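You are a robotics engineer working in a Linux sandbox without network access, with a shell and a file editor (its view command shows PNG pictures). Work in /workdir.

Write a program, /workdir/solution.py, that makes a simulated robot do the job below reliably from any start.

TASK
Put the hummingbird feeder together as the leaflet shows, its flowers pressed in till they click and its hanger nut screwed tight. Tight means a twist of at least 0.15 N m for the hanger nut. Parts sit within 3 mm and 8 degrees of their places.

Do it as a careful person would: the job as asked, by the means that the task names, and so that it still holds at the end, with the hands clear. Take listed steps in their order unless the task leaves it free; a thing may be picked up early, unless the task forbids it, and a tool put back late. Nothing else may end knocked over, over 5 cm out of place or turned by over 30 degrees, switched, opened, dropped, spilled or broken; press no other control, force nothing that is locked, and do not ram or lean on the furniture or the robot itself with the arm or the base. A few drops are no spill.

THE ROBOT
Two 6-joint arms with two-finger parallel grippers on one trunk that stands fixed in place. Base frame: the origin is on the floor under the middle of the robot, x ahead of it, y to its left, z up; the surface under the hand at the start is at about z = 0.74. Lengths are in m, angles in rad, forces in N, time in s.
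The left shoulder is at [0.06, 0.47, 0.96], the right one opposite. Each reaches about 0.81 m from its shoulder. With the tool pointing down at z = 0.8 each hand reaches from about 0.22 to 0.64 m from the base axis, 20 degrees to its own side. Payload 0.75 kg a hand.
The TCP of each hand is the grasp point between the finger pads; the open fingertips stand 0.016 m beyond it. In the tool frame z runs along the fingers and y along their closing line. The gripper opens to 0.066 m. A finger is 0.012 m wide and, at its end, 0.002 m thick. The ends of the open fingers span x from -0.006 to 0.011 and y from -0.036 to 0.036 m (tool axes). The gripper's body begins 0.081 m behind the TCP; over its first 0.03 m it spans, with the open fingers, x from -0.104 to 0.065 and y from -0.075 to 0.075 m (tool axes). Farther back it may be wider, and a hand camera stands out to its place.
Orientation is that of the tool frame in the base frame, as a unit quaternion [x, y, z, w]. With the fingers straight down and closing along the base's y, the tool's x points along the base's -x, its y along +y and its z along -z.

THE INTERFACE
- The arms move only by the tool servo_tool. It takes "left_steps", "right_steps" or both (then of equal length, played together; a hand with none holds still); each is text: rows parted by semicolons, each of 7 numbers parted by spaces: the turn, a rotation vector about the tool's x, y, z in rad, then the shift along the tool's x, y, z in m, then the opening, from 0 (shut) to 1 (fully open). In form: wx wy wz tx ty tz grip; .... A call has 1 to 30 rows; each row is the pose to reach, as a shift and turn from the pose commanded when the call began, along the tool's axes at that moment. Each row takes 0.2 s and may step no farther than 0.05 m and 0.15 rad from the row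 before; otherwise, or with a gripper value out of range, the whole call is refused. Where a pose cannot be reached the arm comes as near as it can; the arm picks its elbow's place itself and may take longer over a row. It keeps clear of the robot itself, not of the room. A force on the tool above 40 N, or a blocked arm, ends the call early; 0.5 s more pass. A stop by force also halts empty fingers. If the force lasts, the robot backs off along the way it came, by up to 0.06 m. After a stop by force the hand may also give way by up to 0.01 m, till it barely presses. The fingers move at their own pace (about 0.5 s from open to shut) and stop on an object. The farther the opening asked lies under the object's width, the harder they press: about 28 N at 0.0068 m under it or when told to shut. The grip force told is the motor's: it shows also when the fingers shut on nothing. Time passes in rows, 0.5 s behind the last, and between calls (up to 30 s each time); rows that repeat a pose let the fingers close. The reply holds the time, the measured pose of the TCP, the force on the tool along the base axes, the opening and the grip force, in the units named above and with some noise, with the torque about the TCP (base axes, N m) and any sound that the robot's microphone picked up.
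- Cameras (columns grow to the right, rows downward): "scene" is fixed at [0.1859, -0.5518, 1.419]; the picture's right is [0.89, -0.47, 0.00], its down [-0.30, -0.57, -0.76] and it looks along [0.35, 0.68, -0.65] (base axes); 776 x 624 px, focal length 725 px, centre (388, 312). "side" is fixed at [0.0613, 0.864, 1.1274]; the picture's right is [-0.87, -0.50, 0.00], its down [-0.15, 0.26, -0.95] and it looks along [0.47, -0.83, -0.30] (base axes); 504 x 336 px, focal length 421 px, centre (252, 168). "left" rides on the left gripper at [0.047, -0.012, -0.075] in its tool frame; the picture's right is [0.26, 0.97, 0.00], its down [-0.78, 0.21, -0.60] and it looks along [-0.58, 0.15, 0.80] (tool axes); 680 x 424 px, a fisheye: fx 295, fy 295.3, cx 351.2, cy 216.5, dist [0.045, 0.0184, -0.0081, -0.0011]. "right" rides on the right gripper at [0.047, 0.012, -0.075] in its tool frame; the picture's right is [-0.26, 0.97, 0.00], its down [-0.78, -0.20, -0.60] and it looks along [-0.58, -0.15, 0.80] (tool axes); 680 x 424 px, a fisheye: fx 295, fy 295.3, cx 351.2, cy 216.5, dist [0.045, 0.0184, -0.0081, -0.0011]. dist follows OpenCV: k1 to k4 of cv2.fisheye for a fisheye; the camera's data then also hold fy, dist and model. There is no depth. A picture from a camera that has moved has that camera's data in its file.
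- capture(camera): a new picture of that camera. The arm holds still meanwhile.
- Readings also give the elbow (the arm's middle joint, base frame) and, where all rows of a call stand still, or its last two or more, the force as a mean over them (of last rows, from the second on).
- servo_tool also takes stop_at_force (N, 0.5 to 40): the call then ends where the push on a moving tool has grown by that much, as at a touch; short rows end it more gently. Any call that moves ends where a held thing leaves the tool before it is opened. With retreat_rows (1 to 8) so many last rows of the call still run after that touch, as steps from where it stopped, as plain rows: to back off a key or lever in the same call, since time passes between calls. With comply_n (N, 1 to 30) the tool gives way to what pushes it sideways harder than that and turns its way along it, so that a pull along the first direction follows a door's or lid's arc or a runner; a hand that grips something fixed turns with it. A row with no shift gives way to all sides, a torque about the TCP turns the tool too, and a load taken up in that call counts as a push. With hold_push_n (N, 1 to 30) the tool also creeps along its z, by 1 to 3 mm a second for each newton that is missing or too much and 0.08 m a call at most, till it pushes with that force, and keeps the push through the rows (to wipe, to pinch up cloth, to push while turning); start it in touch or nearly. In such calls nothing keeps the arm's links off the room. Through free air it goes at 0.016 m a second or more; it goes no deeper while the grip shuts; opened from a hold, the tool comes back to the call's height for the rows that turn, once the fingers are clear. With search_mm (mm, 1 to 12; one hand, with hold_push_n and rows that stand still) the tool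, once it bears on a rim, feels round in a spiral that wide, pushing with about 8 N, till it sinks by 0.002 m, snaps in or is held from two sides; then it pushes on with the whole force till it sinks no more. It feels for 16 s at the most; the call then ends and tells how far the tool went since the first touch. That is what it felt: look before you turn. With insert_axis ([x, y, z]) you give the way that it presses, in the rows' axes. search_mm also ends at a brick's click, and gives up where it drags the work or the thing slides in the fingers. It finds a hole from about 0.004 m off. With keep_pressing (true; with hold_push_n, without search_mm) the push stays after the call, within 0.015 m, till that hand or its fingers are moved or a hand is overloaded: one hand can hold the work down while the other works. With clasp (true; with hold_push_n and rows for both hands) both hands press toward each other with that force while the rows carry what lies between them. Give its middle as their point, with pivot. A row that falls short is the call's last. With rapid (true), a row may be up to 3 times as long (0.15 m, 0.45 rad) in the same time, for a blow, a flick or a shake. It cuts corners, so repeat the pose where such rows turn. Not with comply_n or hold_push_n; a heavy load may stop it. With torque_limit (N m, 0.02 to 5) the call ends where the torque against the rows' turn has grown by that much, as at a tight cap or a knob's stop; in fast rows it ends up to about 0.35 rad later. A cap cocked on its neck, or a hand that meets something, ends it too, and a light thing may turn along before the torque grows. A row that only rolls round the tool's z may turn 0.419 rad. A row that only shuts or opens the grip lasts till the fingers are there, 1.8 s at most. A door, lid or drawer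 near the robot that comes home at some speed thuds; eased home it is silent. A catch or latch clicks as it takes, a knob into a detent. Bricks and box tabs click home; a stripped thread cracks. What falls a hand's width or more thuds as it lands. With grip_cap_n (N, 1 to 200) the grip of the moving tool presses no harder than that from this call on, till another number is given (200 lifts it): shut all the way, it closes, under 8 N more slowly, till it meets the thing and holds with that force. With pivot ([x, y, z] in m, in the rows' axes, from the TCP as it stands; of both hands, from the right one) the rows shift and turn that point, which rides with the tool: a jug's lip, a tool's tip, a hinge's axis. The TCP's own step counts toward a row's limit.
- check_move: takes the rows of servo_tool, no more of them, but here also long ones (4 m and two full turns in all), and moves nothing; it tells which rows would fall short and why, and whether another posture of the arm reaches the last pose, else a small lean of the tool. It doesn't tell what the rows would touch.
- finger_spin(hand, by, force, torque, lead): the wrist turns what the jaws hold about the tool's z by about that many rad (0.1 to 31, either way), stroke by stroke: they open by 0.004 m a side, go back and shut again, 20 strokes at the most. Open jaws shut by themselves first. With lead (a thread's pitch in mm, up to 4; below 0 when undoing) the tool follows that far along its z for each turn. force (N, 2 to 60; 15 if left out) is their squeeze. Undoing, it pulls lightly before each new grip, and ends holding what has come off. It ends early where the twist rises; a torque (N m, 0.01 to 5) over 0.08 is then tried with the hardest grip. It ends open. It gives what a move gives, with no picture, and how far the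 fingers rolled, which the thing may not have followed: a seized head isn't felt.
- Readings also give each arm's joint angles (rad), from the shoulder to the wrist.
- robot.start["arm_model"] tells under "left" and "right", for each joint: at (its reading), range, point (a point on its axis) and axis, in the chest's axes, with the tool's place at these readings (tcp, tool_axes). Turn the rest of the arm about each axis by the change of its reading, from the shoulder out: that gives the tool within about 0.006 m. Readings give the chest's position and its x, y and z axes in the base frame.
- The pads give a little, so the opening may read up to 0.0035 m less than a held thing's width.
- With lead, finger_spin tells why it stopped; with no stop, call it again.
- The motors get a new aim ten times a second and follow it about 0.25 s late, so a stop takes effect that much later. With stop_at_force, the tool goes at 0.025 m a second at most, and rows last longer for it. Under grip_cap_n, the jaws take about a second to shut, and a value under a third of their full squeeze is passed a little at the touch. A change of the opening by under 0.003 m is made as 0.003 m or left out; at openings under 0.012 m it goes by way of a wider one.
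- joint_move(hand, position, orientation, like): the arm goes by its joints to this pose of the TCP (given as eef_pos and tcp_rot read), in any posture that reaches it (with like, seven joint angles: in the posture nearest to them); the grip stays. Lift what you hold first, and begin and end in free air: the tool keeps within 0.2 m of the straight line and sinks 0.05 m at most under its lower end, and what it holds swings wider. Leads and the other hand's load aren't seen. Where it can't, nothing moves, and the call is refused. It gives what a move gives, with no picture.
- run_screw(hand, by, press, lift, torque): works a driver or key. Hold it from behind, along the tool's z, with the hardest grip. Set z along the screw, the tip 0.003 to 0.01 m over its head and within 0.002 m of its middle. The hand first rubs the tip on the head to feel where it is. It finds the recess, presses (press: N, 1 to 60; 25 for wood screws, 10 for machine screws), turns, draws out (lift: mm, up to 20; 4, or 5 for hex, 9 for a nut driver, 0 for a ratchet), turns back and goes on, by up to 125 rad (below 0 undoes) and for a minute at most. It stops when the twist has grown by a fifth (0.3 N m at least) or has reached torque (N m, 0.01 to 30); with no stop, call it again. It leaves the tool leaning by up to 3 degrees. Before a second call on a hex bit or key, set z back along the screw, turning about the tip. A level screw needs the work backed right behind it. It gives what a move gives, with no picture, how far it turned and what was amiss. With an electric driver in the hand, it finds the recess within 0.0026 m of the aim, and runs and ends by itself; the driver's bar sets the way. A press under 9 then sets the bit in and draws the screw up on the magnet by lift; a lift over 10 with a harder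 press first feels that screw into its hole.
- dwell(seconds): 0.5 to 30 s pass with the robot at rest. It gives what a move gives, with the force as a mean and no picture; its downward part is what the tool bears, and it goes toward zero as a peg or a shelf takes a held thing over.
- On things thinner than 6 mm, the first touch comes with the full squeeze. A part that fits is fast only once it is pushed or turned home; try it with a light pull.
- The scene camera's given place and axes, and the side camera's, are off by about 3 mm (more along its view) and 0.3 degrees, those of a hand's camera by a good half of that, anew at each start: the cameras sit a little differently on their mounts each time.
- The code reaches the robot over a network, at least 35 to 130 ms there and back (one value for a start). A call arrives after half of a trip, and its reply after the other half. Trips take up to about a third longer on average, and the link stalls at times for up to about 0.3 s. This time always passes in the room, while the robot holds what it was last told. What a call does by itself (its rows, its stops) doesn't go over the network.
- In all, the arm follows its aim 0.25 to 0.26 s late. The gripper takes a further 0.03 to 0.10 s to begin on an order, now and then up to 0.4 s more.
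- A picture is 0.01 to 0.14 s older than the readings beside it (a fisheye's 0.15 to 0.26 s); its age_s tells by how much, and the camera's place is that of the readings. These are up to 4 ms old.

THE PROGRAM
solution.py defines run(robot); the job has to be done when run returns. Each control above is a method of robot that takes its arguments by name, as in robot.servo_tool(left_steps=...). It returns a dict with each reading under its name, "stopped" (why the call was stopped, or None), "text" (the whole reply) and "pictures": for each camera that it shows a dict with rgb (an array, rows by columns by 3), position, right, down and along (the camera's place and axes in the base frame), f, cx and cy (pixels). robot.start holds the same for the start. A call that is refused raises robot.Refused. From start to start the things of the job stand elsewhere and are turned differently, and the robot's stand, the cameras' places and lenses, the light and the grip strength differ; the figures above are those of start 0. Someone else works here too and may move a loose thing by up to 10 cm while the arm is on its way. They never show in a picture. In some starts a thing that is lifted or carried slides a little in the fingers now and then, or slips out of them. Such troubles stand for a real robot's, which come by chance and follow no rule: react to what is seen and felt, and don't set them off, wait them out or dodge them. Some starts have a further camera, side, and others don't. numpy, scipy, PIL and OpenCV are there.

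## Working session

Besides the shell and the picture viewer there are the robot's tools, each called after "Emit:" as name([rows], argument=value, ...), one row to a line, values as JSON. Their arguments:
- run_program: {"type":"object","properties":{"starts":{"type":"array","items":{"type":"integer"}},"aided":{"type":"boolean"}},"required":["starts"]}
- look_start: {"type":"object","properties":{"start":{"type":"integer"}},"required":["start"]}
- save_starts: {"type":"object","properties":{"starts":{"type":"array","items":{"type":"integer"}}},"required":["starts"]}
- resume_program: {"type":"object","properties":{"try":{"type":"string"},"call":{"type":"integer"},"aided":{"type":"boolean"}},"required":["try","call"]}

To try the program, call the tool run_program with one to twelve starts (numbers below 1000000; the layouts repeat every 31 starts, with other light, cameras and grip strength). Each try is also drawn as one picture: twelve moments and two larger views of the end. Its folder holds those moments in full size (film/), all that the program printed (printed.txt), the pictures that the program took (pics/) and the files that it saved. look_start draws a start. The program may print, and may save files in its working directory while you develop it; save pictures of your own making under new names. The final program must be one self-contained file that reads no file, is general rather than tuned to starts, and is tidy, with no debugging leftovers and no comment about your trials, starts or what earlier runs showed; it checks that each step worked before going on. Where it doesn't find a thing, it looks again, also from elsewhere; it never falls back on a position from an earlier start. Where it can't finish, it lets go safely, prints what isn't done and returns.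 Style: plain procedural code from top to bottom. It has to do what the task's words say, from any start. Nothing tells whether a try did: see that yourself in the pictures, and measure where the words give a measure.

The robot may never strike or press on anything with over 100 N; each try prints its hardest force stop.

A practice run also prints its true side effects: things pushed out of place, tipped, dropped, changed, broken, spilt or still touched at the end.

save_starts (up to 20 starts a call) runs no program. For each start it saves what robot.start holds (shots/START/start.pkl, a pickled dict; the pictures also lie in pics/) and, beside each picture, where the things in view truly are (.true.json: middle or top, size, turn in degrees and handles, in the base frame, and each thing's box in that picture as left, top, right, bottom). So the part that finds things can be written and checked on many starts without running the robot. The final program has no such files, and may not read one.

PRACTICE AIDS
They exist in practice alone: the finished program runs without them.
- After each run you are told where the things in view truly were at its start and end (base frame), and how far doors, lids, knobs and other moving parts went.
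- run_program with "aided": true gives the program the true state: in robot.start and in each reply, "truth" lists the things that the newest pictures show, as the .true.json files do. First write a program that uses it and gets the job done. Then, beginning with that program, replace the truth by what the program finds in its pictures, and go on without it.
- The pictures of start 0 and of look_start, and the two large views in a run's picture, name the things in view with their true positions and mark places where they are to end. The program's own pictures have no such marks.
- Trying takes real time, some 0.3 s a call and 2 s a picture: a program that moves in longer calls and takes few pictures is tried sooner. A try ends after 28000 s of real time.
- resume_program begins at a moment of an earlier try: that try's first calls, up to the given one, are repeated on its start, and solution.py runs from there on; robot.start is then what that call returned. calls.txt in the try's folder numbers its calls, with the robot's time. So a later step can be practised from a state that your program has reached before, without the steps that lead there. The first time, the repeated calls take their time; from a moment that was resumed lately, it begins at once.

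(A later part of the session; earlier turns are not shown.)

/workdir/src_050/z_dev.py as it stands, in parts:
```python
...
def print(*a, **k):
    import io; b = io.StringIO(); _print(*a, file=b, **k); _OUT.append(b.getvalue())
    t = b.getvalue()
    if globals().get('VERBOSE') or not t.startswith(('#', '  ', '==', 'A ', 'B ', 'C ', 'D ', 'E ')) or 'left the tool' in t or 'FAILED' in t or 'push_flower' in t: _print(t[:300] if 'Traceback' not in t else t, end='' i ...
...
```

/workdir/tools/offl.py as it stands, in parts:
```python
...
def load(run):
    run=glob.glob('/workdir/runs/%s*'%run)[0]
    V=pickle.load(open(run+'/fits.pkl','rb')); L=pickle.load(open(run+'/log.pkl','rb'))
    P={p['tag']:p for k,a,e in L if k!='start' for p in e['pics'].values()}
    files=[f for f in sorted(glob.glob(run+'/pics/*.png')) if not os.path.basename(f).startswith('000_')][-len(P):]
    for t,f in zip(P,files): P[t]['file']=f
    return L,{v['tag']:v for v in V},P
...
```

```bash
cd /workdir && cat exp/state.py; ls exp tools runs | head -150; cat tools/ov.py
```

```text
STATE = '/workdir/runs/048_start122/fit_on_rodcup.pkl'
RING = True
exp:
e1.py
e10.py
e11.py
e12.py
e13.py
e14.py
e15.py
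e16.py
e17.py
e18.py
e19.py
e2.py
e3.py
e30.py
e31.py
e32.py
e34.py
e4.py
e5.py
e6.py
e7.py
e8.py
e9.py
e_drop.py
e_fetch.py
e_ins.py
e_look.py
e_nut.py
e_slip.py
e_slip2.py
lib0.py
lib1.py
r_screw.py
state.py

runs:
003_start0
004_start0
005_start0
006_start0
007_start0
008_start0
009_start0
010_start0
011_start0
012_start0
013_start0
014_start0
015_start0
016_start0
017_start0
017_start1
017_start2
018_start0
019_start0
020_start0
021_start0
022_start0
023_start0
024_start0
025_start0
026_start0
027_start0
028_start1
028_start2
028_start3
028_start4
029_start1
029_start2
029_start4
029_start5
030_start2
031_start2
032_start2
033_start6
033_start7
033_start8
033_start9
034_start8
035_start10
035_start11
035_start12
035_start13
035_start14
035_start15
035_start16
035_start17
036_start18
036_start19
037_start17
038_start18
039_start18
040_start18
040_start20
041_start114
041_start115
041_start116
041_start117
042_start115
043_start20
044_start20
045_start14
046_start14
047_start20
048_start118
048_start119
048_start120
048_start121
048_start122
048_start123
049_start122
050_start124
050_start125
050_start126
050_start127
050_start128
050_start129
050_start152
050_start153

tools:
an2.py
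band.py
body.py
cal.py
cal_cn.py
cal_cover.py
cal_dish.py
cal_finger.py
cal_flower.py
cal_flower2.py
cal_scale.py
cal_show.py
calls.py
ch.py
drift.py
dump.py
fallen.py
fric.py
ftilt.py
fyaw.py
fz.py
grid.py
grips.py
kin.py
lag.py
mont.py
moves.py
offl.py
# ov.py run out cols scale crop|- tag-prefixes...   draws fits over the run's pictures
import sys,glob,pickle,cv2,numpy as np,os
run=glob.glob('/workdir/runs/%s*'%sys.argv[1])[0]; out,cols,scale,crop=sys.argv[2],int(sys.argv[3]),float(sys.argv[4]),sys.argv[5]
V=pickle.load(open(run+'/fits.pkl','rb')); files=sorted(glob.glob(run+'/pics/*.png')); L=pickle.load(open(run+'/log.pkl','rb'))
tags=[p['tag'] for k,a,e in L if k!='start' for p in e['pics'].values()]
files=[f for f in files if not os.path.basename(f).startswith('000_')][-len(tags):]
F=dict(zip(tags,files)); ims=[]
want=[int(w) for w in sys.argv[6:]]
for t in tags:
    if want and int(t[:3]) not in want: continue
    im=cv2.imread(F[t]); x0,y0,x1,y1=(0,0,im.shape[1],im.shape[0]) if crop=='-' else map(int,crop.split(','))
    im=cv2.resize(im[y0:y1,x0:x1],None,fx=scale,fy=scale,interpolation=cv2.INTER_CUBIC if scale>1 else cv2.INTER_AREA); txt=t
    for v in V:
        if v['tag']!=t: continue
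        for f in v['fits'].values():
            txt+=' %s %.2f'%(f['kind'],f['score'])
            for uv,ok,sh in zip(f['uv'],f['ok'],f['shown']):
                p=(uv-[x0,y0]+.5)*scale-.5
                if sh and abs(p).max()<5000: cv2.circle(im,tuple(int(x) for x in np.round(p*16)),16,(0,255,0) if ok else (255,0,0),-1,cv2.LINE_AA,4)
    cv2.putText(im,txt,(3,14),0,0.45,(255,0,255),1); ims.append(im)
H=max(i.shape[0] for i in ims);W=max(i.shape[1] for i in ims)
ims=[cv2.copyMakeBorder(i,0,H-i.shape[0],0,W-i.shape[1],0) for i in ims]
while len(ims)%cols: ims.append(np.zeros_like(ims[0]))
cv2.imwrite(out,np.vstack([np.hstack(ims[i:i+cols]) for i in range(0,len(ims),cols)])); print(tags if not want else '')
```

```bash
cd /workdir && tail -40 runs/050_start152/dev.txt; echo ------; tail -40 runs/050_start153/dev.txt; echo -----; tail -60 runs/050_start125/dev.txt
```

```text
#252  hover est [ 0.4  0.2 31.5] tilt 0.5
#264  lowered flower True end [ 4.  -0.2 -0. ]
   [265 servo_tool] heard: snap
#272 locate flower right [ 386.  -200.5  748.8] sc 0.21 0.27 0.91 true none lift 1.7 tilt [2.8 2.9]
#282  reach flower tilt 5 [ 1.8 -0.1  8.2] sc 0.60 0.06 0.05
#285  refit flower w21.2 True d[ 1.5  1.7 -3.3] rot[-6.3 -0.9 -9.2] sc 0.73 / cover 
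#288  refit flower w21.2 True d[ 1.6  2.2 -3.8] rot[ -8.6  -1.3 -11.2] sc 0.56 / cover 0.66
#290  refit flower w21.2 True d[ 1.5  2.  -3.6] rot[ -7.   -1.3 -10. ] sc 0.70 / cover 0.52
#290  hover est [ 4.1 -1.5 33.9] tilt 1.0
#301  lowered flower False end [ 0.2 -0.4  9.4]
#306  refit flower w21.2 True d[ 1.7  2.  -4.5] rot[-6.5 -1.8 -8.8] sc 0.76 / cover 0.57
#306  hover est [-0.9 -2.5 34.2] tilt 1.2
#318  lowered flower True end [ 1.7 -0.3  2.1]
   [319 servo_tool] heard: snap
#327 locate cover left [325.1  -5.2 767. ] sc 0.71 true none lift 3.8 tilt [-1.4 -1.6]
   seated? flower 0 True 0.90
   seated? flower 1 True 0.90 0.92
   seated? flower 2 True 0.90 0.92 0.91
   seated? flower 3 True 0.90 0.92 0.91 0.87
   seated? flower 4 True 0.90 0.92 0.91 0.87 0.88
== state fit_flowers at call 327
#330 locate cup right [583.3 -67.5 737. ] sc 0.79 true none lift 0.9 tilt [3.1 3. ]
#339  reach cup tilt 28 [ 2.8 -0.2  7.9] sc 0.61
#342  refit cup w46.4 True d[-0.  -0.6 -0. ] rot[ 0.7 -0.  -0.4] sc 0.76 / cover 
#345  refit cup w46.4 True d[ 0.2 -0.6 -0.2] rot[ 0.4 -0.  -0.2] sc 0.69 / cover 0.58
#347  refit cup w46.4 True d[ 0.1 -0.7 -0.1] rot[ 0.4  0.  -0.2] sc 0.69 / cover 0.46
#347  hover est [ 0.5  1.9 67.8] tilt 0.2
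#356  lowered cup True end [-0.   0.5  0.8]
== state fit_on_rodcup at call 360
#363 locate nut right [ 628.7 -149.6  739.5] sc 0.81 true none lift -1.0 tilt [3.2 0.4]
#382  reach nut tilt 28 FAILED sc 0.38
#386 locate nut right [ 630.1 -149.8  738.8] sc 0.77 true none lift -1.0 tilt [3.2 0.4]
#390  reach nut tilt 28 FAILED sc 0.37
#394 locate nut right [ 629.4 -150.8  739.8] sc 0.76 true none lift -1.0 tilt [3.2 0.4]
#398  reach nut tilt 28 FAILED sc 0.40
#402 locate nut right [ 629.7 -150.3  739. ] sc 0.79 true none lift -1.0 tilt [3.2 0.4]
#418  reach nut tilt 28 FAILED sc 0.39
#422 locate nut right [ 629.4 -150.4  739.4] sc 0.78 true none lift -1.0 tilt [3.2 0.4]
#444  reach nut tilt 28 FAILED sc 0.38
Stopped: the nut could not be picked up. Not done: setting the nut on the rod, tightening it.
------
#71  hover est [ -3.4   0.8 106.6] tilt 1.8
#90  lowered cover True end [-2.1 -0.2  0.4]
== state fit_cover at call 94
#97 locate cover left [322.4   3.2 767. ] sc 0.90 true none lift 2.3 tilt [-1.7 -0. ]
#100 locate cover right [315.6  14.3 767. ] sc 0.89 true none lift 1.1 tilt [-2.2  2.6]
#102 locate flower right [482.7 -78.4 748.5] sc 0.92 true none lift 1.1 tilt [-2.2  2.6]
#116  reach flower tilt 15 [1.9 1.8 8.1] sc 0.76
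#119  refit flower w22.8 True d[ 0.6  0.1 -0.2] rot[ 0.4 -0.   1.8] sc 0.70 / cover 
   [121 servo_tool] stopped in row 8 (right hand): the held thing left the tool; the commanded pose is now the measured one
#125 locate cover left [322.8   2.8 767. ] sc 0.93 true none lift 2.7 tilt [-1.8 -0.2]
   seated? flower 2 False 0.14
#128 locate cover right [315.9  14.8 767. ] sc 0.92 true none lift 1.1 tilt [-2.3  2.7]
   seated? flower 2 False 0.13
#131 locate nut right [ 601.  -209.8  743.9] sc 0.93 true none lift 1.1 tilt [-2.3  2.7]
#134 locate holder right [ 481.8 -176.6  744.3] sc 0.80 true none lift 1.1 tilt [-2.3  2.7]
F#153 found right [427.  -17.  754.5] tilt 72 stem 164 true none
#157  reach free flower tilt 10 FAILED sc 0.31
F#157 grasp False w42.2 yaw -10 tilt 10 F[-7.1 -8.   1.9] true none
F#164 found left [428.9 -22.6 754.6] tilt 52 stem 170 true none
#168  reach free flower tilt 15 FAILED sc 0.25
F#168 grasp False w42.2 yaw -13 tilt 15 F[-3.4  4.8  2.3] true none
F#177 found left [429.8 -23.4 751.8] tilt 49 stem 173 true none
#179  reach free flower tilt 15 FAILED sc 0.35
F#179 grasp False w42.2 yaw -13 tilt 15 F[-5.6 10.3  0.5] true none
F#188 found left [429.5 -23.3 752.8] tilt 49 stem 173 true none
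#190  reach free flower tilt 15 FAILED sc 0.32
F#190 grasp False w42.2 yaw -13 tilt 15 F[-7.2 11.7  0.4] true none
F#199 found left [429.7 -23.4 752. ] tilt 47 stem 173 true none
#203  reach free flower tilt 15 FAILED sc 0.30
F#203 grasp False w42.2 yaw -13 tilt 15 F[-8.6 13.3  1.8] true none
F#212 found left [429.7 -23.5 752.1] tilt 49 stem 174 true none
#216  reach free flower tilt 15 FAILED sc 0.28
F#216 grasp False w42.2 yaw -13 tilt 15 F[-9.1 12.1  1.5] true none
F#225 found left [433.9 -25.7 749.1] tilt 46 stem 173 true none
#229  reach free flower tilt 15 FAILED sc 0.33
F#229 grasp False w42.2 yaw -22 tilt 15 F[-7.7 10.2  2. ] true none
F#238 found left [432.  -25.2 746.5] tilt 44 stem 174 true none
#240  reach free flower tilt 10 FAILED sc 0.31
F#240 grasp False w42.2 yaw -13 tilt 10 F[-9.2 14.8  0.3] true none
Stopped: a fallen flower could not be picked up. Not done: pressing the flowers in, fitting the moat cup, setting the nut on the rod, tightening it.
-----
#14 locate holder right [ 373.5 -174.8  740.2] sc 0.72 true none lift 0.0 tilt [0. 0.]
== state survey at call 14
#17 locate dish left [467.8 125.3 740. ] sc 0.71 true none lift 1.1 tilt [-2.3 -0.7]
#30  reach dish tilt 0 [ 3.  -1.1  8.9] sc 0.69
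#33  refit dish w4.7 True d[ 0.2  0.1 -0.2] rot[-0. -0. -0.] sc 0.47 / cover 
#48 locate dish left [322.7  67.  740. ] sc 0.69 true none lift 0.7 tilt [-2.2 -0.7]
#54 locate cover left [568.3 367.7 740. ] sc 0.87 true none lift 2.4 tilt [-2.3 -0.6]
#63  reach cover tilt 0 [ 4.  -0.2  8.5] sc 0.79
#66  refit cover w29.6 True d[-0.7  0.2  0.2] rot[-0.  -0.2  0.2] sc 0.72 / cover 0.72
#72  refit cover w29.6 True d[-0.7  0.2  0.3] rot[-0.  -0.2  0.3] sc 0.73 / cover 0.73
#72  hover est [ -3.5   1.6 113.9] tilt 1.1
#79  lowered cover True end [-2.5 -0.4  0.2]
== state fit_cover at call 83
#86 locate cover left [320.2  72.1 767. ] sc 0.87 true none lift 3.1 tilt [-2.4 -0.5]
#89 locate cover right [320.5  70.  767. ] sc 0.89 true none lift 1.5 tilt [-1.2 -0.1]
#92 locate flower left [334.3 -94.8 745.4] sc 0.93 true none lift 3.1 tilt [-2.4 -0.5]
#101  reach flower tilt 20 [3.6 0.1 7.5] sc 0.67 0.30
#104  refit flower w22.6 True d[-0.5 -0.5 -0. ] rot[ 2.3  2.6 -1.7] sc 0.50 / cover 
#107  refit flower w22.6 True d[-0.6  0.1  0.1] rot[0.3 0.1 0.6] sc 0.58 / cover 0.79
#109  refit flower w22.6 True d[-0.6 -0.1  0. ] rot[0.4 0.1 0.9] sc 0.57 / cover 0.65
#109  hover est [ 1.9  3.9 31.6] tilt 0.5
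#118  lowered flower True end [ 0.9  0.2 -0.5]
   [119 servo_tool] heard: snap
#127 locate flower right [ 355.2 -133.7  748.8] sc 0.05 0.90 true none lift 1.5 tilt [-1.2 -0.1]
#137  reach flower tilt 18 [2.7 0.4 7.5] sc 0.62
#140  refit flower w21.8 True d[-1.3 -1.3  0.3] rot[-0.8  0.  -2.7] sc 0.77 / cover 
#143  refit flower w21.8 True d[-1.4 -1.4  0.4] rot[-0.9  0.  -2.8] sc 0.73 / cover 0.73
#145  refit flower w21.8 True d[-1.  -1.3  0.2] rot[ 0.3 -0.   0.8] sc 0.75 / cover 0.62
#145  hover est [ 2.5 -0.2 32.2] tilt 0.2
#160  lowered flower False end [2.7 0.2 6.7]
#165  refit flower w21.8 True d[ 0.3 -3.3 -2.4] rot[ 6.4  2.  -2. ] sc 0.72 / cover 0.62
#165  hover est [ 1.1 -2.3 37.2] tilt 6.6
#173  lowered flower True end [ 1.8 -0.   1.2]
   [174 servo_tool] heard: snap
#181 locate flower right [ 374.9 -178.2  747. ] sc 0.16 0.91 true none lift -0.7 tilt [-1.3 -0.2]
#191  reach flower tilt 18 [2.2 0.7 8.6] sc 0.72
#194  refit flower w21.5 True d[-0.7  4.  -4.6] rot[-10.    0.4   2.2] sc 0.59 / cover 
#197  refit flower w21.5 True d[-0.6  3.6 -4.6] rot[-6.7  0.3  4. ] sc 0.61 / cover 0.73
#199  refit flower w21.5 True d[-0.5  3.9 -4.9] rot[-8.7 -0.2  3. ] sc 0.60 / cover 0.65
#199  hover est [ 0.1 -0.1 31.4] tilt 1.1
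#211  lowered flower True end [1.8 0.9 1.4]
#221 locate cover left [320.1  75.  767. ] sc 0.80 true none lift 3.4 tilt [-2.1 -0.3]
   seated? flower 2 True 0.92
#223 locate cover left [320.7  75.2 767. ] sc 0.77 true none lift 2.8 tilt [-2.1 -0.4]
   [231 servo_tool] heard: snap
#234 push_flower True
#238 locate flower right [ 397.9 -218.5  743.9] sc 0.06 0.52 true none lift -1.9 tilt [-1.4 -0.1]
#245  reach flower tilt 5 FAILED sc 0.41 0.14
#249 locate flower right [ 397.5 -218.8  745.3] sc 0.61 0.39 true none lift -1.9 tilt [-1.4 -0.1]
#253  reach flower tilt 5 FAILED sc 0.34 0.25 0.17
#257 locate flower right [ 398.3 -218.6  743.4] sc 0.54 0.30 true none lift -1.9 tilt [-1.4 -0.1]
#267  reach flower tilt 5 FAILED sc 0.26
#271 locate flower right [ 399.2 -218.6  738.9] sc 0.56 0.23 0.23 0.31 true none lift -1.9 tilt [-1.4 -0.1]
#279  reach flower tilt 5 FAILED sc 0.52 0.25
#283 locate flower right [ 399.3 -218.4  738.8] sc 0.46 0.20 0.23 true none lift -1.9 tilt [-1.4 -0.1]
#292  reach flower tilt 5 FAILED sc 0.43 0.26 0.09
Stopped: the flower could not be picked up. Not done: pressing the flowers in, fitting the moat cup, setting the nut on the rod, tightening it.
```

```bash
cd /workdir && cat tools/calls.py; python3 tools/calls.py 050_start125 right 180 196; ls runs/050_start125; ls runs/050_start125/pics | wc -l
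```

```text
# calls.py run hand from to
import sys,glob,pickle,numpy as np
from scipy.spatial.transform import Rotation as R
np.set_printoptions(precision=1,suppress=True,linewidth=200)
L=pickle.load(open(glob.glob('/workdir/runs/%s*'%sys.argv[1])[0]+'/log.pkl','rb')); h=sys.argv[2]
for i in range(int(sys.argv[3]),int(sys.argv[4])+1):
    k,a,e=L[i]
    if k=='capture': print(i,'capture',a); continue
    s=a.get(h+'_steps')
    if s is None: print(i,'other hand'); continue
    last=np.array(s.split(';')[-1].split(),float); M=R.from_quat(e[h+'_tcp_rot']).as_matrix()
    print(i,'n%d'%len(s.split(';')),'cmd',M@last[3:6]*1e3,'pos',np.array(e[h+'_eef_pos'])*1e3,'F',np.array(e[h+'_contact_force']),'w%.1f'%(e[h+'_gripper_width']*1e3),{x:v for x,v in a.items() if 'steps' not in x and x!='insert_axis'} or '',e['stopped'] and 'STOP' or '')
180 n9 cmd [ -91.4 -197.3   37.4] pos [ 334.6 -150.6  925.8] F [ 5.8  6.5 -1.1] w65.9  
181 capture {'camera': 'right'}
182 n11 cmd [ -2.6 -27.1 -82.8] pos [ 353.6 -173.6  847. ] F [-2.2 -4.7  2.1] w42.1  
183 capture {'camera': 'right'}
184 n4 cmd [ 14.5  -5.3 -40.4] pos [ 367.3 -172.8  809.4] F [1.1 0.5 3. ] w42.1  
185 capture {'camera': 'right'}
186 n3 cmd [  6.3  -5.7 -17.1] pos [ 373.6 -179.   792.3] F [-0.9 -0.3  2.7] w42.1  
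187 n2 cmd [ 3.4  3.2 -6.2] pos [ 374.4 -179.2  783.3] F [-4.2 -3.5  1.8] w42.1  
188 n2 cmd [-4.3 -0.8 -4.5] pos [ 375.9 -178.5  782.4] F [1.7 1.  3.3] w42.1  
189 n2 cmd [-1.5 -0.3 -1.1] pos [ 375.  -178.9  781.4] F [0.6 0.1 2.3] w42.1  
190 n2 cmd [-0.6  0.  -0.8] pos [ 373.5 -179.   780.1] F [0.3 0.  1.6] w42.1  
191 capture {'camera': 'right'}
192 n3 cmd [0. 0. 0.] pos [ 373.3 -179.2  779.2] F [ 1.1 -0.6  2.1] w21.5  
193 n3 cmd [ 5.6  6.2 46.5] pos [ 373.3 -178.   813.2] F [ 0.  -1.1 -5.9] w21.5  
194 capture {'camera': 'right'}
195 n4 cmd [-0.1 -0.2 84.7] pos [ 372.5 -179.6  897.5] F [ 1.3  1.4 -4.3] w21.5  
196 n24 cmd [ -70.6 -264.4  -56.2] pos [282.5  83.6 899.1] F [ -5.4 -11.3  -1.4] w21.5  
calls.txt
dev.txt
film
film.png
fit_cover.pkl
fits.pkl
log.pkl
pics
printed.txt
solution.py
survey.pkl
134
```

```bash
cd /workdir && grep -h "refit flower" runs/04[8]_*/dev.txt runs/050_*/dev.txt | grep "cover $" | awk '{print}' | cut -c1-100
```

```text
#103  refit flower w23.1 True d[ 0.1  0.5 -0.1] rot[0.3 0.1 0.8] sc 0.60 / cover 
#136  refit flower w22.4 True d[-1.8  0.5  0.7] rot[0.1 0.  0.1] sc 0.54 / cover 
#201  refit flower w22.4 True d[ 0.3  0.1 -0.2] rot[0.6 0.  1.9] sc 0.71 / cover 
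#238  refit flower w22.4 True d[ 0.1  0.2 -0. ] rot[0.4 0.  2.3] sc 0.65 / cover 
#274  refit flower w22.8 True d[ 0.  -0.4 -0. ] rot[0.1 0.1 0.7] sc 0.66 / cover 
#95  refit flower w22.1 True d[-1.4 -0.9  0.3] rot[0.5 0.  1.2] sc 0.57 / cover 
#127  refit flower w20.8 True d[-0.2  0.5 -3.1] rot[-2.5  0.5 -6. ] sc 0.72 / cover 
#170  refit flower w20.9 True d[ 1.5  1.7 -3.9] rot[-5.9  2.1  4.2] sc 0.68 / cover 
#221  refit flower w20.6 True d[ 0.9  2.8 -5.4] rot[-9.   2.7  0.8] sc 0.73 / cover 
#313  refit flower w21.6 True d[-0.4 -1.1 -0.2] rot[-0.4  0.  -3.2] sc 0.81 / cover 
#101  refit flower w23.0 True d[-0.9 -0.2  0.2] rot[0.1 0.  0.4] sc 0.75 / cover 
#131  refit flower w23.0 True d[-1.  -0.5  0.1] rot[0.3 0.1 0.9] sc 0.57 / cover 
#162  refit flower w21.5 True d[-0.7 -0.9 -0.1] rot[0.1 0.  0.6] sc 0.56 / cover 
#242  refit flower w22.0 True d[-0.7 -0.4 -0.1] rot[-0.1  0.  -1.1] sc 0.79 / cover 
#287  refit flower w21.8 True d[-0.8 -0.4 -0.1] rot[-0.1  0.  -3.5] sc 0.57 / cover 
#97  refit flower w23.1 True d[-0.2 -0.2  0. ] rot[-0.4  0.  -1. ] sc 0.64 / cover 
#138  refit flower w22.3 True d[ 0.3 -0.5 -0.1] rot[-0.   0.1  0.2] sc 0.56 / cover 
#176  refit flower w22.9 True d[-0.1 -0.1  0.1] rot[-0.   0.   0.3] sc 0.70 / cover 
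#208  refit flower w22.3 True d[-0.7 -0.2  0. ] rot[-0.2  0.1 -1.3] sc 0.66 / cover 
#239  refit flower w21.0 True d[-1.6 -0.9  0. ] rot[-0.5  0.1 -6.6] sc 0.63 / cover 
#99  refit flower w20.7 True d[-1.3  0.5 -3.2] rot[-2.  -1.4  3.6] sc 0.70 / cover 
#129  refit flower w22.8 True d[-0.   0.2  0. ] rot[0.3 0.1 1.9] sc 0.64 / cover 
#160  refit flower w20.1 True d[-0.6 -1.3 -5.7] rot[3.1 1.  3.8] sc 0.70 / cover 
#196  refit flower w23.1 True d[-0.3 -0.3  0. ] rot[-0.1  0.1 -0.6] sc 0.63 / cover 
#240  refit flower w23.1 True d[-0.2 -0.2  0. ] rot[0.  0.1 0.4] sc 0.65 / cover 
#108  refit flower w22.1 True d[-1.9  0.5  0.7] rot[ 0.2 -0.   0.8] sc 0.52 / cover 
#155  refit flower w21.1 True d[ 0.3 -2.3 -3.7] rot[ 3.9 -0.6  0.1] sc 0.71 / cover 
#197  refit flower w21.4 True d[-1.1 -0.5  0. ] rot[0.6 0.1 4.7] sc 0.73 / cover 
#251  refit flower w21.4 True d[ 2.5  0.  -3.8] rot[-2.1  4.6 -0.7] sc 0.67 / cover 
#280  refit flower w21.4 True d[ 2.4  0.6 -3.4] rot[-5.3  6.2 -9.6] sc 0.69 / cover 
#95  refit flower w21.7 True d[-1.6 -1.5  0.1] rot[-0.2  0.  -1.1] sc 0.71 / cover 
#126  refit flower w21.4 True d[-1.7 -0.7  0.1] rot[ 1.8  0.1 14.4] sc 0.74 / cover 
#163  refit flower w22.0 True d[-0.3  3.9 -2.3] rot[-11.7  -2.   -4.3] sc 0.73 / cover 
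#197  refit flower w22.9 True d[ 0.5 -0.3  0.1] rot[-0.  0.  1.] sc 0.70 / cover 
#229  refit flower w22.9 True d[-0.7 -0.5 -0. ] rot[-0.1  0.1 -0.8] sc 0.64 / cover 
#104  refit flower w22.6 True d[-0.5 -0.5 -0. ] rot[ 2.3  2.6 -1.7] sc 0.50 / cover 
#140  refit flower w21.8 True d[-1.3 -1.3  0.3] rot[-0.8  0.  -2.7] sc 0.77 / cover 
#194  refit flower w21.5 True d[-0.7  4.  -4.6] rot[-10.    0.4   2.2] sc 0.59 / cover 
#97  refit flower w22.8 True d[ 2.7 -0.2 -5.8] rot[ 0.7 -1.6  4.4] sc 0.54 / cover 
#129  refit flower w22.8 True d[ 0.2 -0.6 -0.2] rot[-0.4  0.1 -1.2] sc 0.69 / cover 
#168  refit flower w22.8 True d[-0.4 -0.2  0. ] rot[-0.2  0.1 -0.6] sc 0.61 / cover 
#216  refit flower w21.3 True d[-2.2 -0.1  0. ] rot[ 0.5 -0.   6.2] sc 0.59 / cover 
#265  refit flower w23.1 True d[-0.7 -0.4 -0.1] rot[-0.1  0.  -0.3] sc 0.70 / cover 
#94  refit flower w22.9 True d[ 0.2 -0.4 -0.1] rot[-0.4  0.1 -1.8] sc 0.65 / cover 
#127  refit flower w21.2 True d[ 0.1 -2.  -3.8] rot[2.7 1.4 1.8] sc 0.72 / cover 
#171  refit flower w21.5 True d[-2.4  4.4 -4.1] rot[-11.6 -12.2  -7.5] sc 0.74 / cover 
#205  refit flower w22.6 True d[-0.5 -0.4 -0. ] rot[0.2 0.1 1.6] sc 0.68 / cover 
#239  refit flower w20.0 True d[ 3.4  2.2 -7.4] rot[-6.7  6.   0.3] sc 0.73 / cover 
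#101  refit flower w21.6 True d[ 0.6 -1.5 -3.4] rot[ 5.1  4.2 -1.6] sc 0.63 / cover 
#144  refit flower w22.7 True d[-0.2  0.4 -0.1] rot[0.9 0.1 3.1] sc 0.61 / cover 
#181  refit flower w22.7 True d[-0.1 -0.2  0.1] rot[0.7 0.  1.7] sc 0.50 / cover 
#220  refit flower w22.7 True d[-0.2  0.5 -0.3] rot[-0.7 -0.  -1.1] sc 0.55 / cover 
#256  refit flower w22.7 True d[-0.4 -0.4  0.1] rot[0.6 0.1 1.3] sc 0.70 / cover 
#105  refit flower w22.1 True d[-0.7  0.5 -0. ] rot[0.3 0.  1.2] sc 0.64 / cover 
#139  refit flower w23.0 True d[-0.3  0.   0.1] rot[ 0.5 -0.   1.2] sc 0.51 / cover 
#170  refit flower w23.1 True d[ 0.1  0.3 -0.2] rot[ 1.  -0.1  1.3] sc 0.59 / cover 
#203  refit flower w22.6 True d[-0.4 -1.   0. ] rot[0.8 0.  2.6] sc 0.69 / cover 
#252  refit flower w22.4 True d[-0.4 -0.2  0. ] rot[0.  0.1 0.3] sc 0.66 / cover 
#140  refit flower w22.7 True d[ 0.3 -0.9 -0.2] rot[0.3 0.  1.2] sc 0.56 / cover 
#172  refit flower w22.0 True d[-1.6 -0.8  0. ] rot[ 0.2 -0.   1.1] sc 0.78 / cover 
#213  refit flower w22.3 True d[ 0.2 -0.6 -0.1] rot[0.1 0.  0.7] sc 0.71 / cover 
#247  refit flower w22.0 True d[ 0.6 -0.3 -0.1] rot[-0.   0.1  0.2] sc 0.63 / cover 
#285  refit flower w21.2 True d[ 1.5  1.7 -3.3] rot[-6.3 -0.9 -9.2] sc 0.73 / cover 
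#119  refit flower w22.8 True d[ 0.6  0.1 -0.2] rot[ 0.4 -0.   1.8] sc 0.70 / cover 
```

```bash
cd /workdir && cat > tools/slide.py <<'EOF'
# slide.py runs... : true flower height relative to the TCP at each pick
import sys,glob,pickle,numpy as np
from scipy.spatial.transform import Rotation as R
np.set_printoptions(precision=1,suppress=True,linewidth=220)
for pat in sys.argv[1:]:
  for d in sorted(glob.glob('/workdir/runs/%s*'%pat)):
    try: L=pickle.load(open(d+'/log.pkl','rb'))
    except Exception: continue
    if not L[0][2].get('truth') and not L[-1][2].get('truth'): continue
    for i,(k,a,e) in enumerate(L[:-3]):
        if k!='servo_tool': continue
        h='left' if 'left_steps' in a else 'right'
        s=a[h+'_steps']; last=np.array(s.split(';')[-1].split(),float)
        if last[6]!=0 or abs(last[:6]).max()>0 or 'hold_push_n' in a: continue
        w=e[h+'_gripper_width']; p=np.array(e[h+'_eef_pos'])
        if not .017<w<.0245 or p[2]>.795: continue
        out=''
        for j in (i-1,i,i+1,i+2):
            ee=L[j][2]; T=ee.get('truth') or []
            q=np.array(ee.get(h+'_eef_pos',p)); p=q
            f=sorted([t for t in T if t['name']=='flower port'],key=lambda t:np.linalg.norm(np.array(t['centre'])-q))
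            H=[t for t in T if t['name']=='flower holder']
            if not f: continue
            out+=' | %s t%s'%((np.array([*f[0]['centre'][:2],f[0]['foot_top_z'][1]])-q)*1e3,f[0]['tilt'])
            if H: out+=' H%.0f,%.0f,%.0f'%(H[0]['centre'][0]*1e3,H[0]['centre'][1]*1e3,H[0]['foot_top_z'][1]*1e3)
        print(d[-11:],i,h[0],'w%.1f'%(w*1e3),out)
EOF
python3 tools/slide.py 035 040 | cut -c1-230
```

```text
035_start10 103 r w22.5  | [-3.4  9.3 -7.9] t0 H403,-185,758 | [-3.7  9.8 -5.9] t4 H403,-185,758 | [-3.2  9.4 -5.5] t4 H403,-185,758 | [-3.2  9.4 -5.5] t4 H403,-185,758
035_start10 136 r w22.3  | [-4.   9.  -5.8] t0 H403,-185,758 | [-4.4  8.  -4.4] t2 H403,-185,758 | [-4.2  7.3 -3.4] t3 H403,-185,758 | [-4.2  7.3 -3.4] t3 H403,-185,758
035_start10 170 r w22.9  | [-4.9  4.5 -8. ] t0 H403,-185,758 | [-4.9  4.6 -8. ] t0 H403,-185,758 | [-5.   4.5 -7.8] t1 H401,-186,758 | [-5.   3.5 -6.8] t1 H401,-186,758
035_start10 204 r w21.8  | [-4.4  5.6 -7.6] t0 H401,-186,758 | [-3.9  6.5 -3.4] t11 H401,-184,758 | [-4.2  7.  -2.9] t11 H401,-184,758 | [-4.2  7.  -2.9] t11 H401,-184,758
035_start10 246 r w22.1  | [-0.3  4.5 -5.9] t0 H401,-184,758 | [-0.3  4.5 -4.9] t1 H401,-184,758 | [-0.9  3.6 -5. ] t1 H401,-184,758 | [-0.9  3.6 -4. ] t1 H401,-184,758
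035_start10 320 r w24.4  | [-123.9  129.2   36. ] t0 H401,-184,758 | [-123.9  129.2   36. ] t0 H401,-184,758 | [-123.3  128.3    4.2] t0 H401,-184,758 | [-123.3  128.3    4.2] t0 H401,-184,758
035_start11 173 l w23.1  | [  1.6   2.5 -16.4] t0 H411,-158,758 | [  1.6   2.5 -14.4] t4 H411,-158,758 | [  1.7   2.7 -15.3] t3 H411,-156,758 | [  1.7   2.7 -14.3] t3 H411,-156,758
035_start11 213 r w22.5  | [-3.9  3.3 -7.4] t0 H411,-156,758 | [-4.9  3.3 -5.4] t2 H411,-157,758 | [-4.1  3.2 -5.2] t1 H410,-158,758 | [-4.1  3.2 -5.2] t2 H410,-158,758
035_start11 255 r w21.6  | [-3.4  4.8 -7.2] t0 H410,-158,758 | [-4.4  4.8 -3.2] t6 H410,-158,758 | [-3.6  4.7 -3. ] t6 H410,-158,758 | [-3.6  4.7 -3. ] t6 H410,-158,758
035_start11 302 r w21.7  | [-4.2  1.7 -5.4] t0 H410,-158,758 | [-4.2  3.7 -2.4] t5 H410,-156,758 | [-5.2  3.  -2.9] t4 H409,-156,758 | [-5.2  3.  -2.9] t4 H409,-156,758
035_start11 338 r w22.8  | [-3.2  2.6 -7.5] t0 H409,-156,758 | [-3.1  3.  -6.1] t1 H409,-156,758 | [-2.8  3.2 -6.3] t1 H408,-157,758 | [-2.8  3.2 -6.3] t1 H408,-157,758
035_start11 445 r w24.4  | [-212.7  277.9   39.7] t0 H408,-157,758 | [-199.8  251.5   39.8] t0 H408,-157,758 | [-186.3  241.1   20.7] t0 H408,-157,758 | [-186.3  241.1   20.7] t0 H408,-157,758
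035_start12 98 r w22.3  | [ 1.5 -5.8 -6.8] t0 H472,-145,758 | [ 1.  -6.3 -4.4] t4 H472,-144,758 | [ 0.7 -6.2 -3.9] t4 H471,-145,758 | [ 0.7 -6.2 -3.9] t4 H471,-145,758
035_start12 136 r w21.6  | [-1.2 -5.7 -6. ] t0 H471,-145,758 | [-1.  -6.5 -4.1] t3 H471,-145,758 | [-1.  -5.8 -3.8] t3 H471,-145,758 | [-1.  -5.8 -3.8] t3 H471,-145,758
035_start12 176 r w23.0  | [-0.2 -4.2 -6.7] t0 H471,-145,758 | [-0.4 -5.5 -6.3] t1 H471,-145,758 | [-1.  -4.9 -5.5] t1 H469,-148,758 | [-1.  -4.9 -5.5] t1 H469,-148,758
035_start12 214 r w22.9  | [-1.5 -4.3 -6.5] t0 H469,-148,758 | [-2.  -4.5 -5.8] t3 H469,-148,758 | [-1.5 -4.2 -5.7] t3 H469,-148,758 | [-2.5 -4.2 -5.7] t3 H469,-148,758
035_start12 254 r w21.4  | [-1.3 -3.7 -4.1] t0 H469,-148,758 | [-2.3 -3.7 -3.1] t3 H469,-148,758 | [-2.6 -3.8 -2.6] t3 H468,-148,758 | [-2.6 -3.8 -2.6] t3 H468,-148,758
035_start13 92 r w22.8  | [ 5.3 -4.2 -5.1] t0 H390,-196,758 | [ 5.3 -4.2 -3.1] t4 H390,-196,758 | [ 4.8 -5.  -4. ] t2 H390,-197,758 | [ 4.8 -5.  -3. ] t2 H390,-197,758
035_start13 135 r w23.2  | [ 4.8 -4.7 -8.1] t0 H390,-197,758 | [ 4.8 -4.7 -7.1] t1 H390,-197,758 | [ 5.  -4.5 -6.7] t1 H390,-197,758 | [ 5.  -4.5 -6.7] t1 H390,-197,758
035_start13 174 r w22.4  | [-1.  -4.  -7.5] t0 H390,-197,758 | [-1.  -4.  -5.5] t3 H390,-197,758 | [-0.8 -4.3 -5.6] t4 H390,-199,758 | [-0.8 -4.3 -4.6] t4 H390,-199,758
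035_start13 206 r w21.8  | [-0.5 -3.8 -6.6] t0 H390,-199,758 | [-0.4 -3.4 -4.1] t2 H390,-199,758 | [-0.2 -3.5 -4.7] t2 H389,-200,758 | [-0.2 -3.5 -3.7] t2 H389,-200,758
035_start13 246 r w21.4  | [-2.3 -2.2 -5.3] t0 H389,-200,758 | [-2.3 -3.2 -3.3] t4 H390,-202,758 | [-2.2 -4.  -3. ] t4 H388,-203,758 | [-2.2 -4.  -3. ] t4 H388,-203,758
035_start14 119 r w22.2  | [-2.9  0.4 -5.3] t0 H442,-182,758 | [-2.9 -0.6 -3.3] t5 H442,-182,758 | [-3.  -1.1 -3.6] t4 H440,-185,758 | [-4.  -1.1 -2.6] t4 H440,-185,758
035_start14 151 r w21.3  | [-2.3  0.9 -5.1] t0 H440,-185,758 | [-1.3  0.5 -0.9] t5 H440,-185,758 | [-2.4  0.4 -0.8] t5 H439,-185,758 | [-2.4  0.4 -0.8] t5 H439,-185,758
035_start14 193 r w22.7  | [-1.3 -1.4 -6.8] t0 H439,-185,758 | [-2.3 -0.4 -5.8] t1 H439,-185,758 | [-2.7 -0.5 -5.7] t1 H438,-185,758 | [-2.7 -0.5 -5.7] t1 H438,-185,758
035_start14 232 r w23.0  | [-3.9 -0.8 -6.3] t0 H438,-185,758 | [-2.9 -0.8 -5.3] t2 H438,-185,758 | [-2.9 -0.3 -5. ] t3 H437,-185,758 | [-2.9 -0.3 -5. ] t3 H437,-185,758
035_start14 274 r w23.3  | [-1.5  0.6 -6.8] t0 H437,-185,758 | [-2.  -0.6 -6.1] t2 H437,-185,758 | [-1.3  0.3 -6.1] t2 H437,-185,758 | [-1.3  0.3 -6.1] t2 H437,-185,758
035_start14 348 r w24.4  | [-181.4  213.    38.2] t0 H437,-185,758 | [-181.4  213.    38.2] t0 H437,-185,758 | [-179.1  213.3   17.3] t0 H437,-185,758 | [-179.1  213.3   17.3] t0 H437,-185,758
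035_start15 104 r w22.7  | [-3.1  7.2 -6.5] t0 H446,-177,758 | [-2.4  7.3 -6.3] t0 H446,-177,758 | [-2.7  6.2 -5.8] t0 H445,-178,758 | [-2.7  6.2 -5.8] t0 H445,-178,758
035_start15 137 r w21.4  | [-0.2  5.5 -5.9] t0 H445,-178,758 | [-1.2  5.5 -2.9] t4 H445,-178,758 | [-0.7  6.2 -2.9] t4 H444,-178,758 | [-0.7  6.2 -0.9] t4 H444,-178,758
035_start15 168 r w22.5  | [-3.   4.4 -6.8] t0 H444,-178,758 | [-3.   3.4 -5.8] t0 H444,-178,758 | [-3.2  3.5 -6.4] t0 H443,-179,758 | [-3.2  3.5 -5.4] t0 H443,-179,758
035_start15 201 r w22.1  | [-1.7  5.5 -7.2] t0 H443,-179,758 | [-1.7  4.5 -4.2] t7 H443,-179,758 | [-0.5  4.1 -5.2] t6 H443,-179,758 | [-0.5  4.1 -4.2] t6 H443,-179,758
035_start15 250 r w22.4  | [-1.5  3.  -7.7] t0 H443,-179,758 | [-1.5  4.  -6.7] t2 H443,-179,758 | [-1.4  3.6 -6.9] t2 H442,-180,758 | [-1.4  3.6 -6.9] t2 H442,-180,758
035_start15 330 r w24.4  | [-250.2  205.    37.4] t0 H442,-180,758 | [-251.3  205.1   37.4] t0 H442,-180,758 | [-249.4  206.7    8.6] t0 H442,-180,758 | [-249.4  206.7    8.6] t0 H442,-180,758
035_start16 114 r w22.6  | [-0.2 -8.3 -8.2] t0 H497,-144,758 | [-0.2 -8.3 -7.2] t1 H497,-144,758 | [-0.1 -8.5 -6.8] t2 H496,-146,758 | [-0.1 -8.5 -6.8] t2 H496,-146,758
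035_start16 146 r w20.7  | [-0.5 -5.  -7.3] t0 H496,-146,758 | [-0.5 -6.9 -2.2] t3 H496,-148,758 | [-1.3 -6.9 -2. ] t2 H495,-148,758 | [-1.3 -6.9 -1. ] t2 H495,-148,758
035_start16 188 r w22.9  | [-0.3 -5.6 -8.6] t0 H495,-148,758 | [-0.4 -6.3 -7.4] t1 H495,-148,758 | [-0.9 -5.9 -7. ] t1 H494,-148,758 | [-0.9 -5.9 -7. ] t1 H494,-148,758
035_start16 222 r w22.9  | [-1.1 -5.6 -6.2] t0 H494,-148,758 | [-1.1 -5.6 -5.2] t2 H494,-148,758 | [-1.2 -5.5 -5.3] t2 H493,-149,758 | [-1.2 -5.5 -5.3] t2 H493,-149,758
035_start16 266 r w21.8  | [-2.1 -5.5 -6.7] t0 H493,-149,758 | [-2.1 -5.5 -4.7] t0 H493,-149,758 | [-2.3 -4.9 -5.6] t0 H492,-149,758 | [-2.3 -4.9 -4.6] t0 H492,-149,758
035_start17 103 r w22.7  | [-2.1  1.1 -8.2] t0 H448,-173,758 | [-1.8 -0.3 -7.5] t0 H448,-173,758 | [-2.  0. -7.] t1 H448,-173,758 | [-2.  0. -6.] t1 H448,-173,758
035_start17 147 r w21.6  | [-3.9  2.2 -5.1] t0 H448,-173,758 | [-3.9  2.2 -0.1] t11 H448,-171,758 | [-4.2  2.2  0.2] t11 H447,-172,758 | [-4.2  2.2  0.2] t11 H447,-172,758
035_start17 178 r w21.6  | [-4.1  2.  -6.6] t0 H447,-172,758 | [-3.1  1.  -2.6] t6 H447,-172,758 | [-3.3  2.  -2.7] t6 H446,-173,758 | [-3.3  2.  -2.7] t6 H446,-173,758
035_start17 233 r w23.0  | [-3.6  1.3 -7.9] t0 H446,-173,758 | [-3.   0.4 -6.2] t1 H446,-173,758 | [-4.  -0.2 -6.4] t1 H445,-173,758 | [-4.  -0.2 -6.4] t1 H445,-173,758
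035_start17 265 r w21.6  | [-2.9  0.8 -5.4] t0 H445,-173,758 | [-2.9 -1.3 -0.9] t8 H446,-175,758 | [-3.4 -1.6 -1.5] t8 H445,-176,758 | [-3.4 -1.6 -0.5] t8 H445,-176,758
040_start18 98 l w21.8  | [-4.6 -6.3 -6.2] t0 H378,-118,758 | [-3.6 -6.3 -3.2] t5 H379,-117,758 | [-3.4 -5.4 -3. ] t6 H378,-114,758 | [-3.4 -5.4 -3. ] t6 H378,-114,758
040_start18 159 l w23.0  | [-4.6 -8.6 -9. ] t0 H378,-114,758 | [-4.6 -9.6 -7. ] t4 H378,-114,758 | [-3.8 -9.7 -6.7] t4 H378,-114,758 | [-3.8 -9.7 -6.7] t4 H378,-114,758
040_start18 201 l w22.6  | [-5.5 -8.4 -5.5] t0 H378,-114,758 | [-6.6 -8.  -4.5] t1 H378,-115,758 | [-5.7 -7.5 -4.1] t1 H377,-112,758 | [-5.7 -7.5 -4.1] t1 H377,-112,758
040_start18 254 r w22.6  | [ 4.  -3.3 -7.6] t0 H377,-112,758 | [ 3.  -4.3 -5.6] t2 H377,-112,758 | [ 3.  -3.7 -5.4] t2 H377,-113,758 | [ 3.  -3.7 -5.4] t2 H377,-113,758
040_start18 285 r w22.6  | [ 2.6 -2.7 -9.1] t0 H377,-113,758 | [ 2.6 -3.7 -7.1] t1 H377,-113,758 | [ 2.2 -3.6 -7.3] t1 H377,-113,758 | [ 2.2 -3.6 -6.3] t1 H377,-113,758
040_start20 90 l w23.0  | [  3.2   2.6 -12. ] t0 H437,-128,758 | [  4.2   2.6 -11. ] t1 H437,-128,758 | [  4.2   3.9 -10.6] t1 H437,-126,758 | [  4.2   3.9 -10.6] t1 H437,-126,758
040_start20 121 l w23.0  | [  2.2   1.7 -16.2] t0 H437,-126,758 | [  2.2   0.7 -14.2] t4 H437,-126,758 | [  2.8   0.8 -14.2] t5 H437,-126,758 | [  2.8   0.8 -14.2] t5 H437,-126,758
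040_start20 155 r w23.0  | [ 0.6 -1.  -6.8] t0 H437,-126,758 | [ 0.6  0.  -5.8] t1 H437,-126,758 | [ 0.7 -0.5 -6.3] t1 H437,-126,758 | [ 0.7 -0.5 -5.3] t1 H437,-126,758
040_start20 198 r w23.2  | [ 0.3 -4.8 -8.7] t0 H437,-126,758 | [ 0.3 -3.8 -6.7] t4 H437,-126,758 | [ 0.1 -3.7 -7.3] t4 H437,-127,758 | [ 0.1 -3.7 -7.3] t4 H437,-127,758
040_start20 232 r w22.7  | [-3.  -1.7 -7. ] t0 H437,-127,758 | [-2.  -2.7 -6. ] t1 H437,-127,758 | [-2.8 -3.1 -6.3] t1 H436,-127,758 | [-2.8 -3.1 -5.3] t1 H436,-127,758
```

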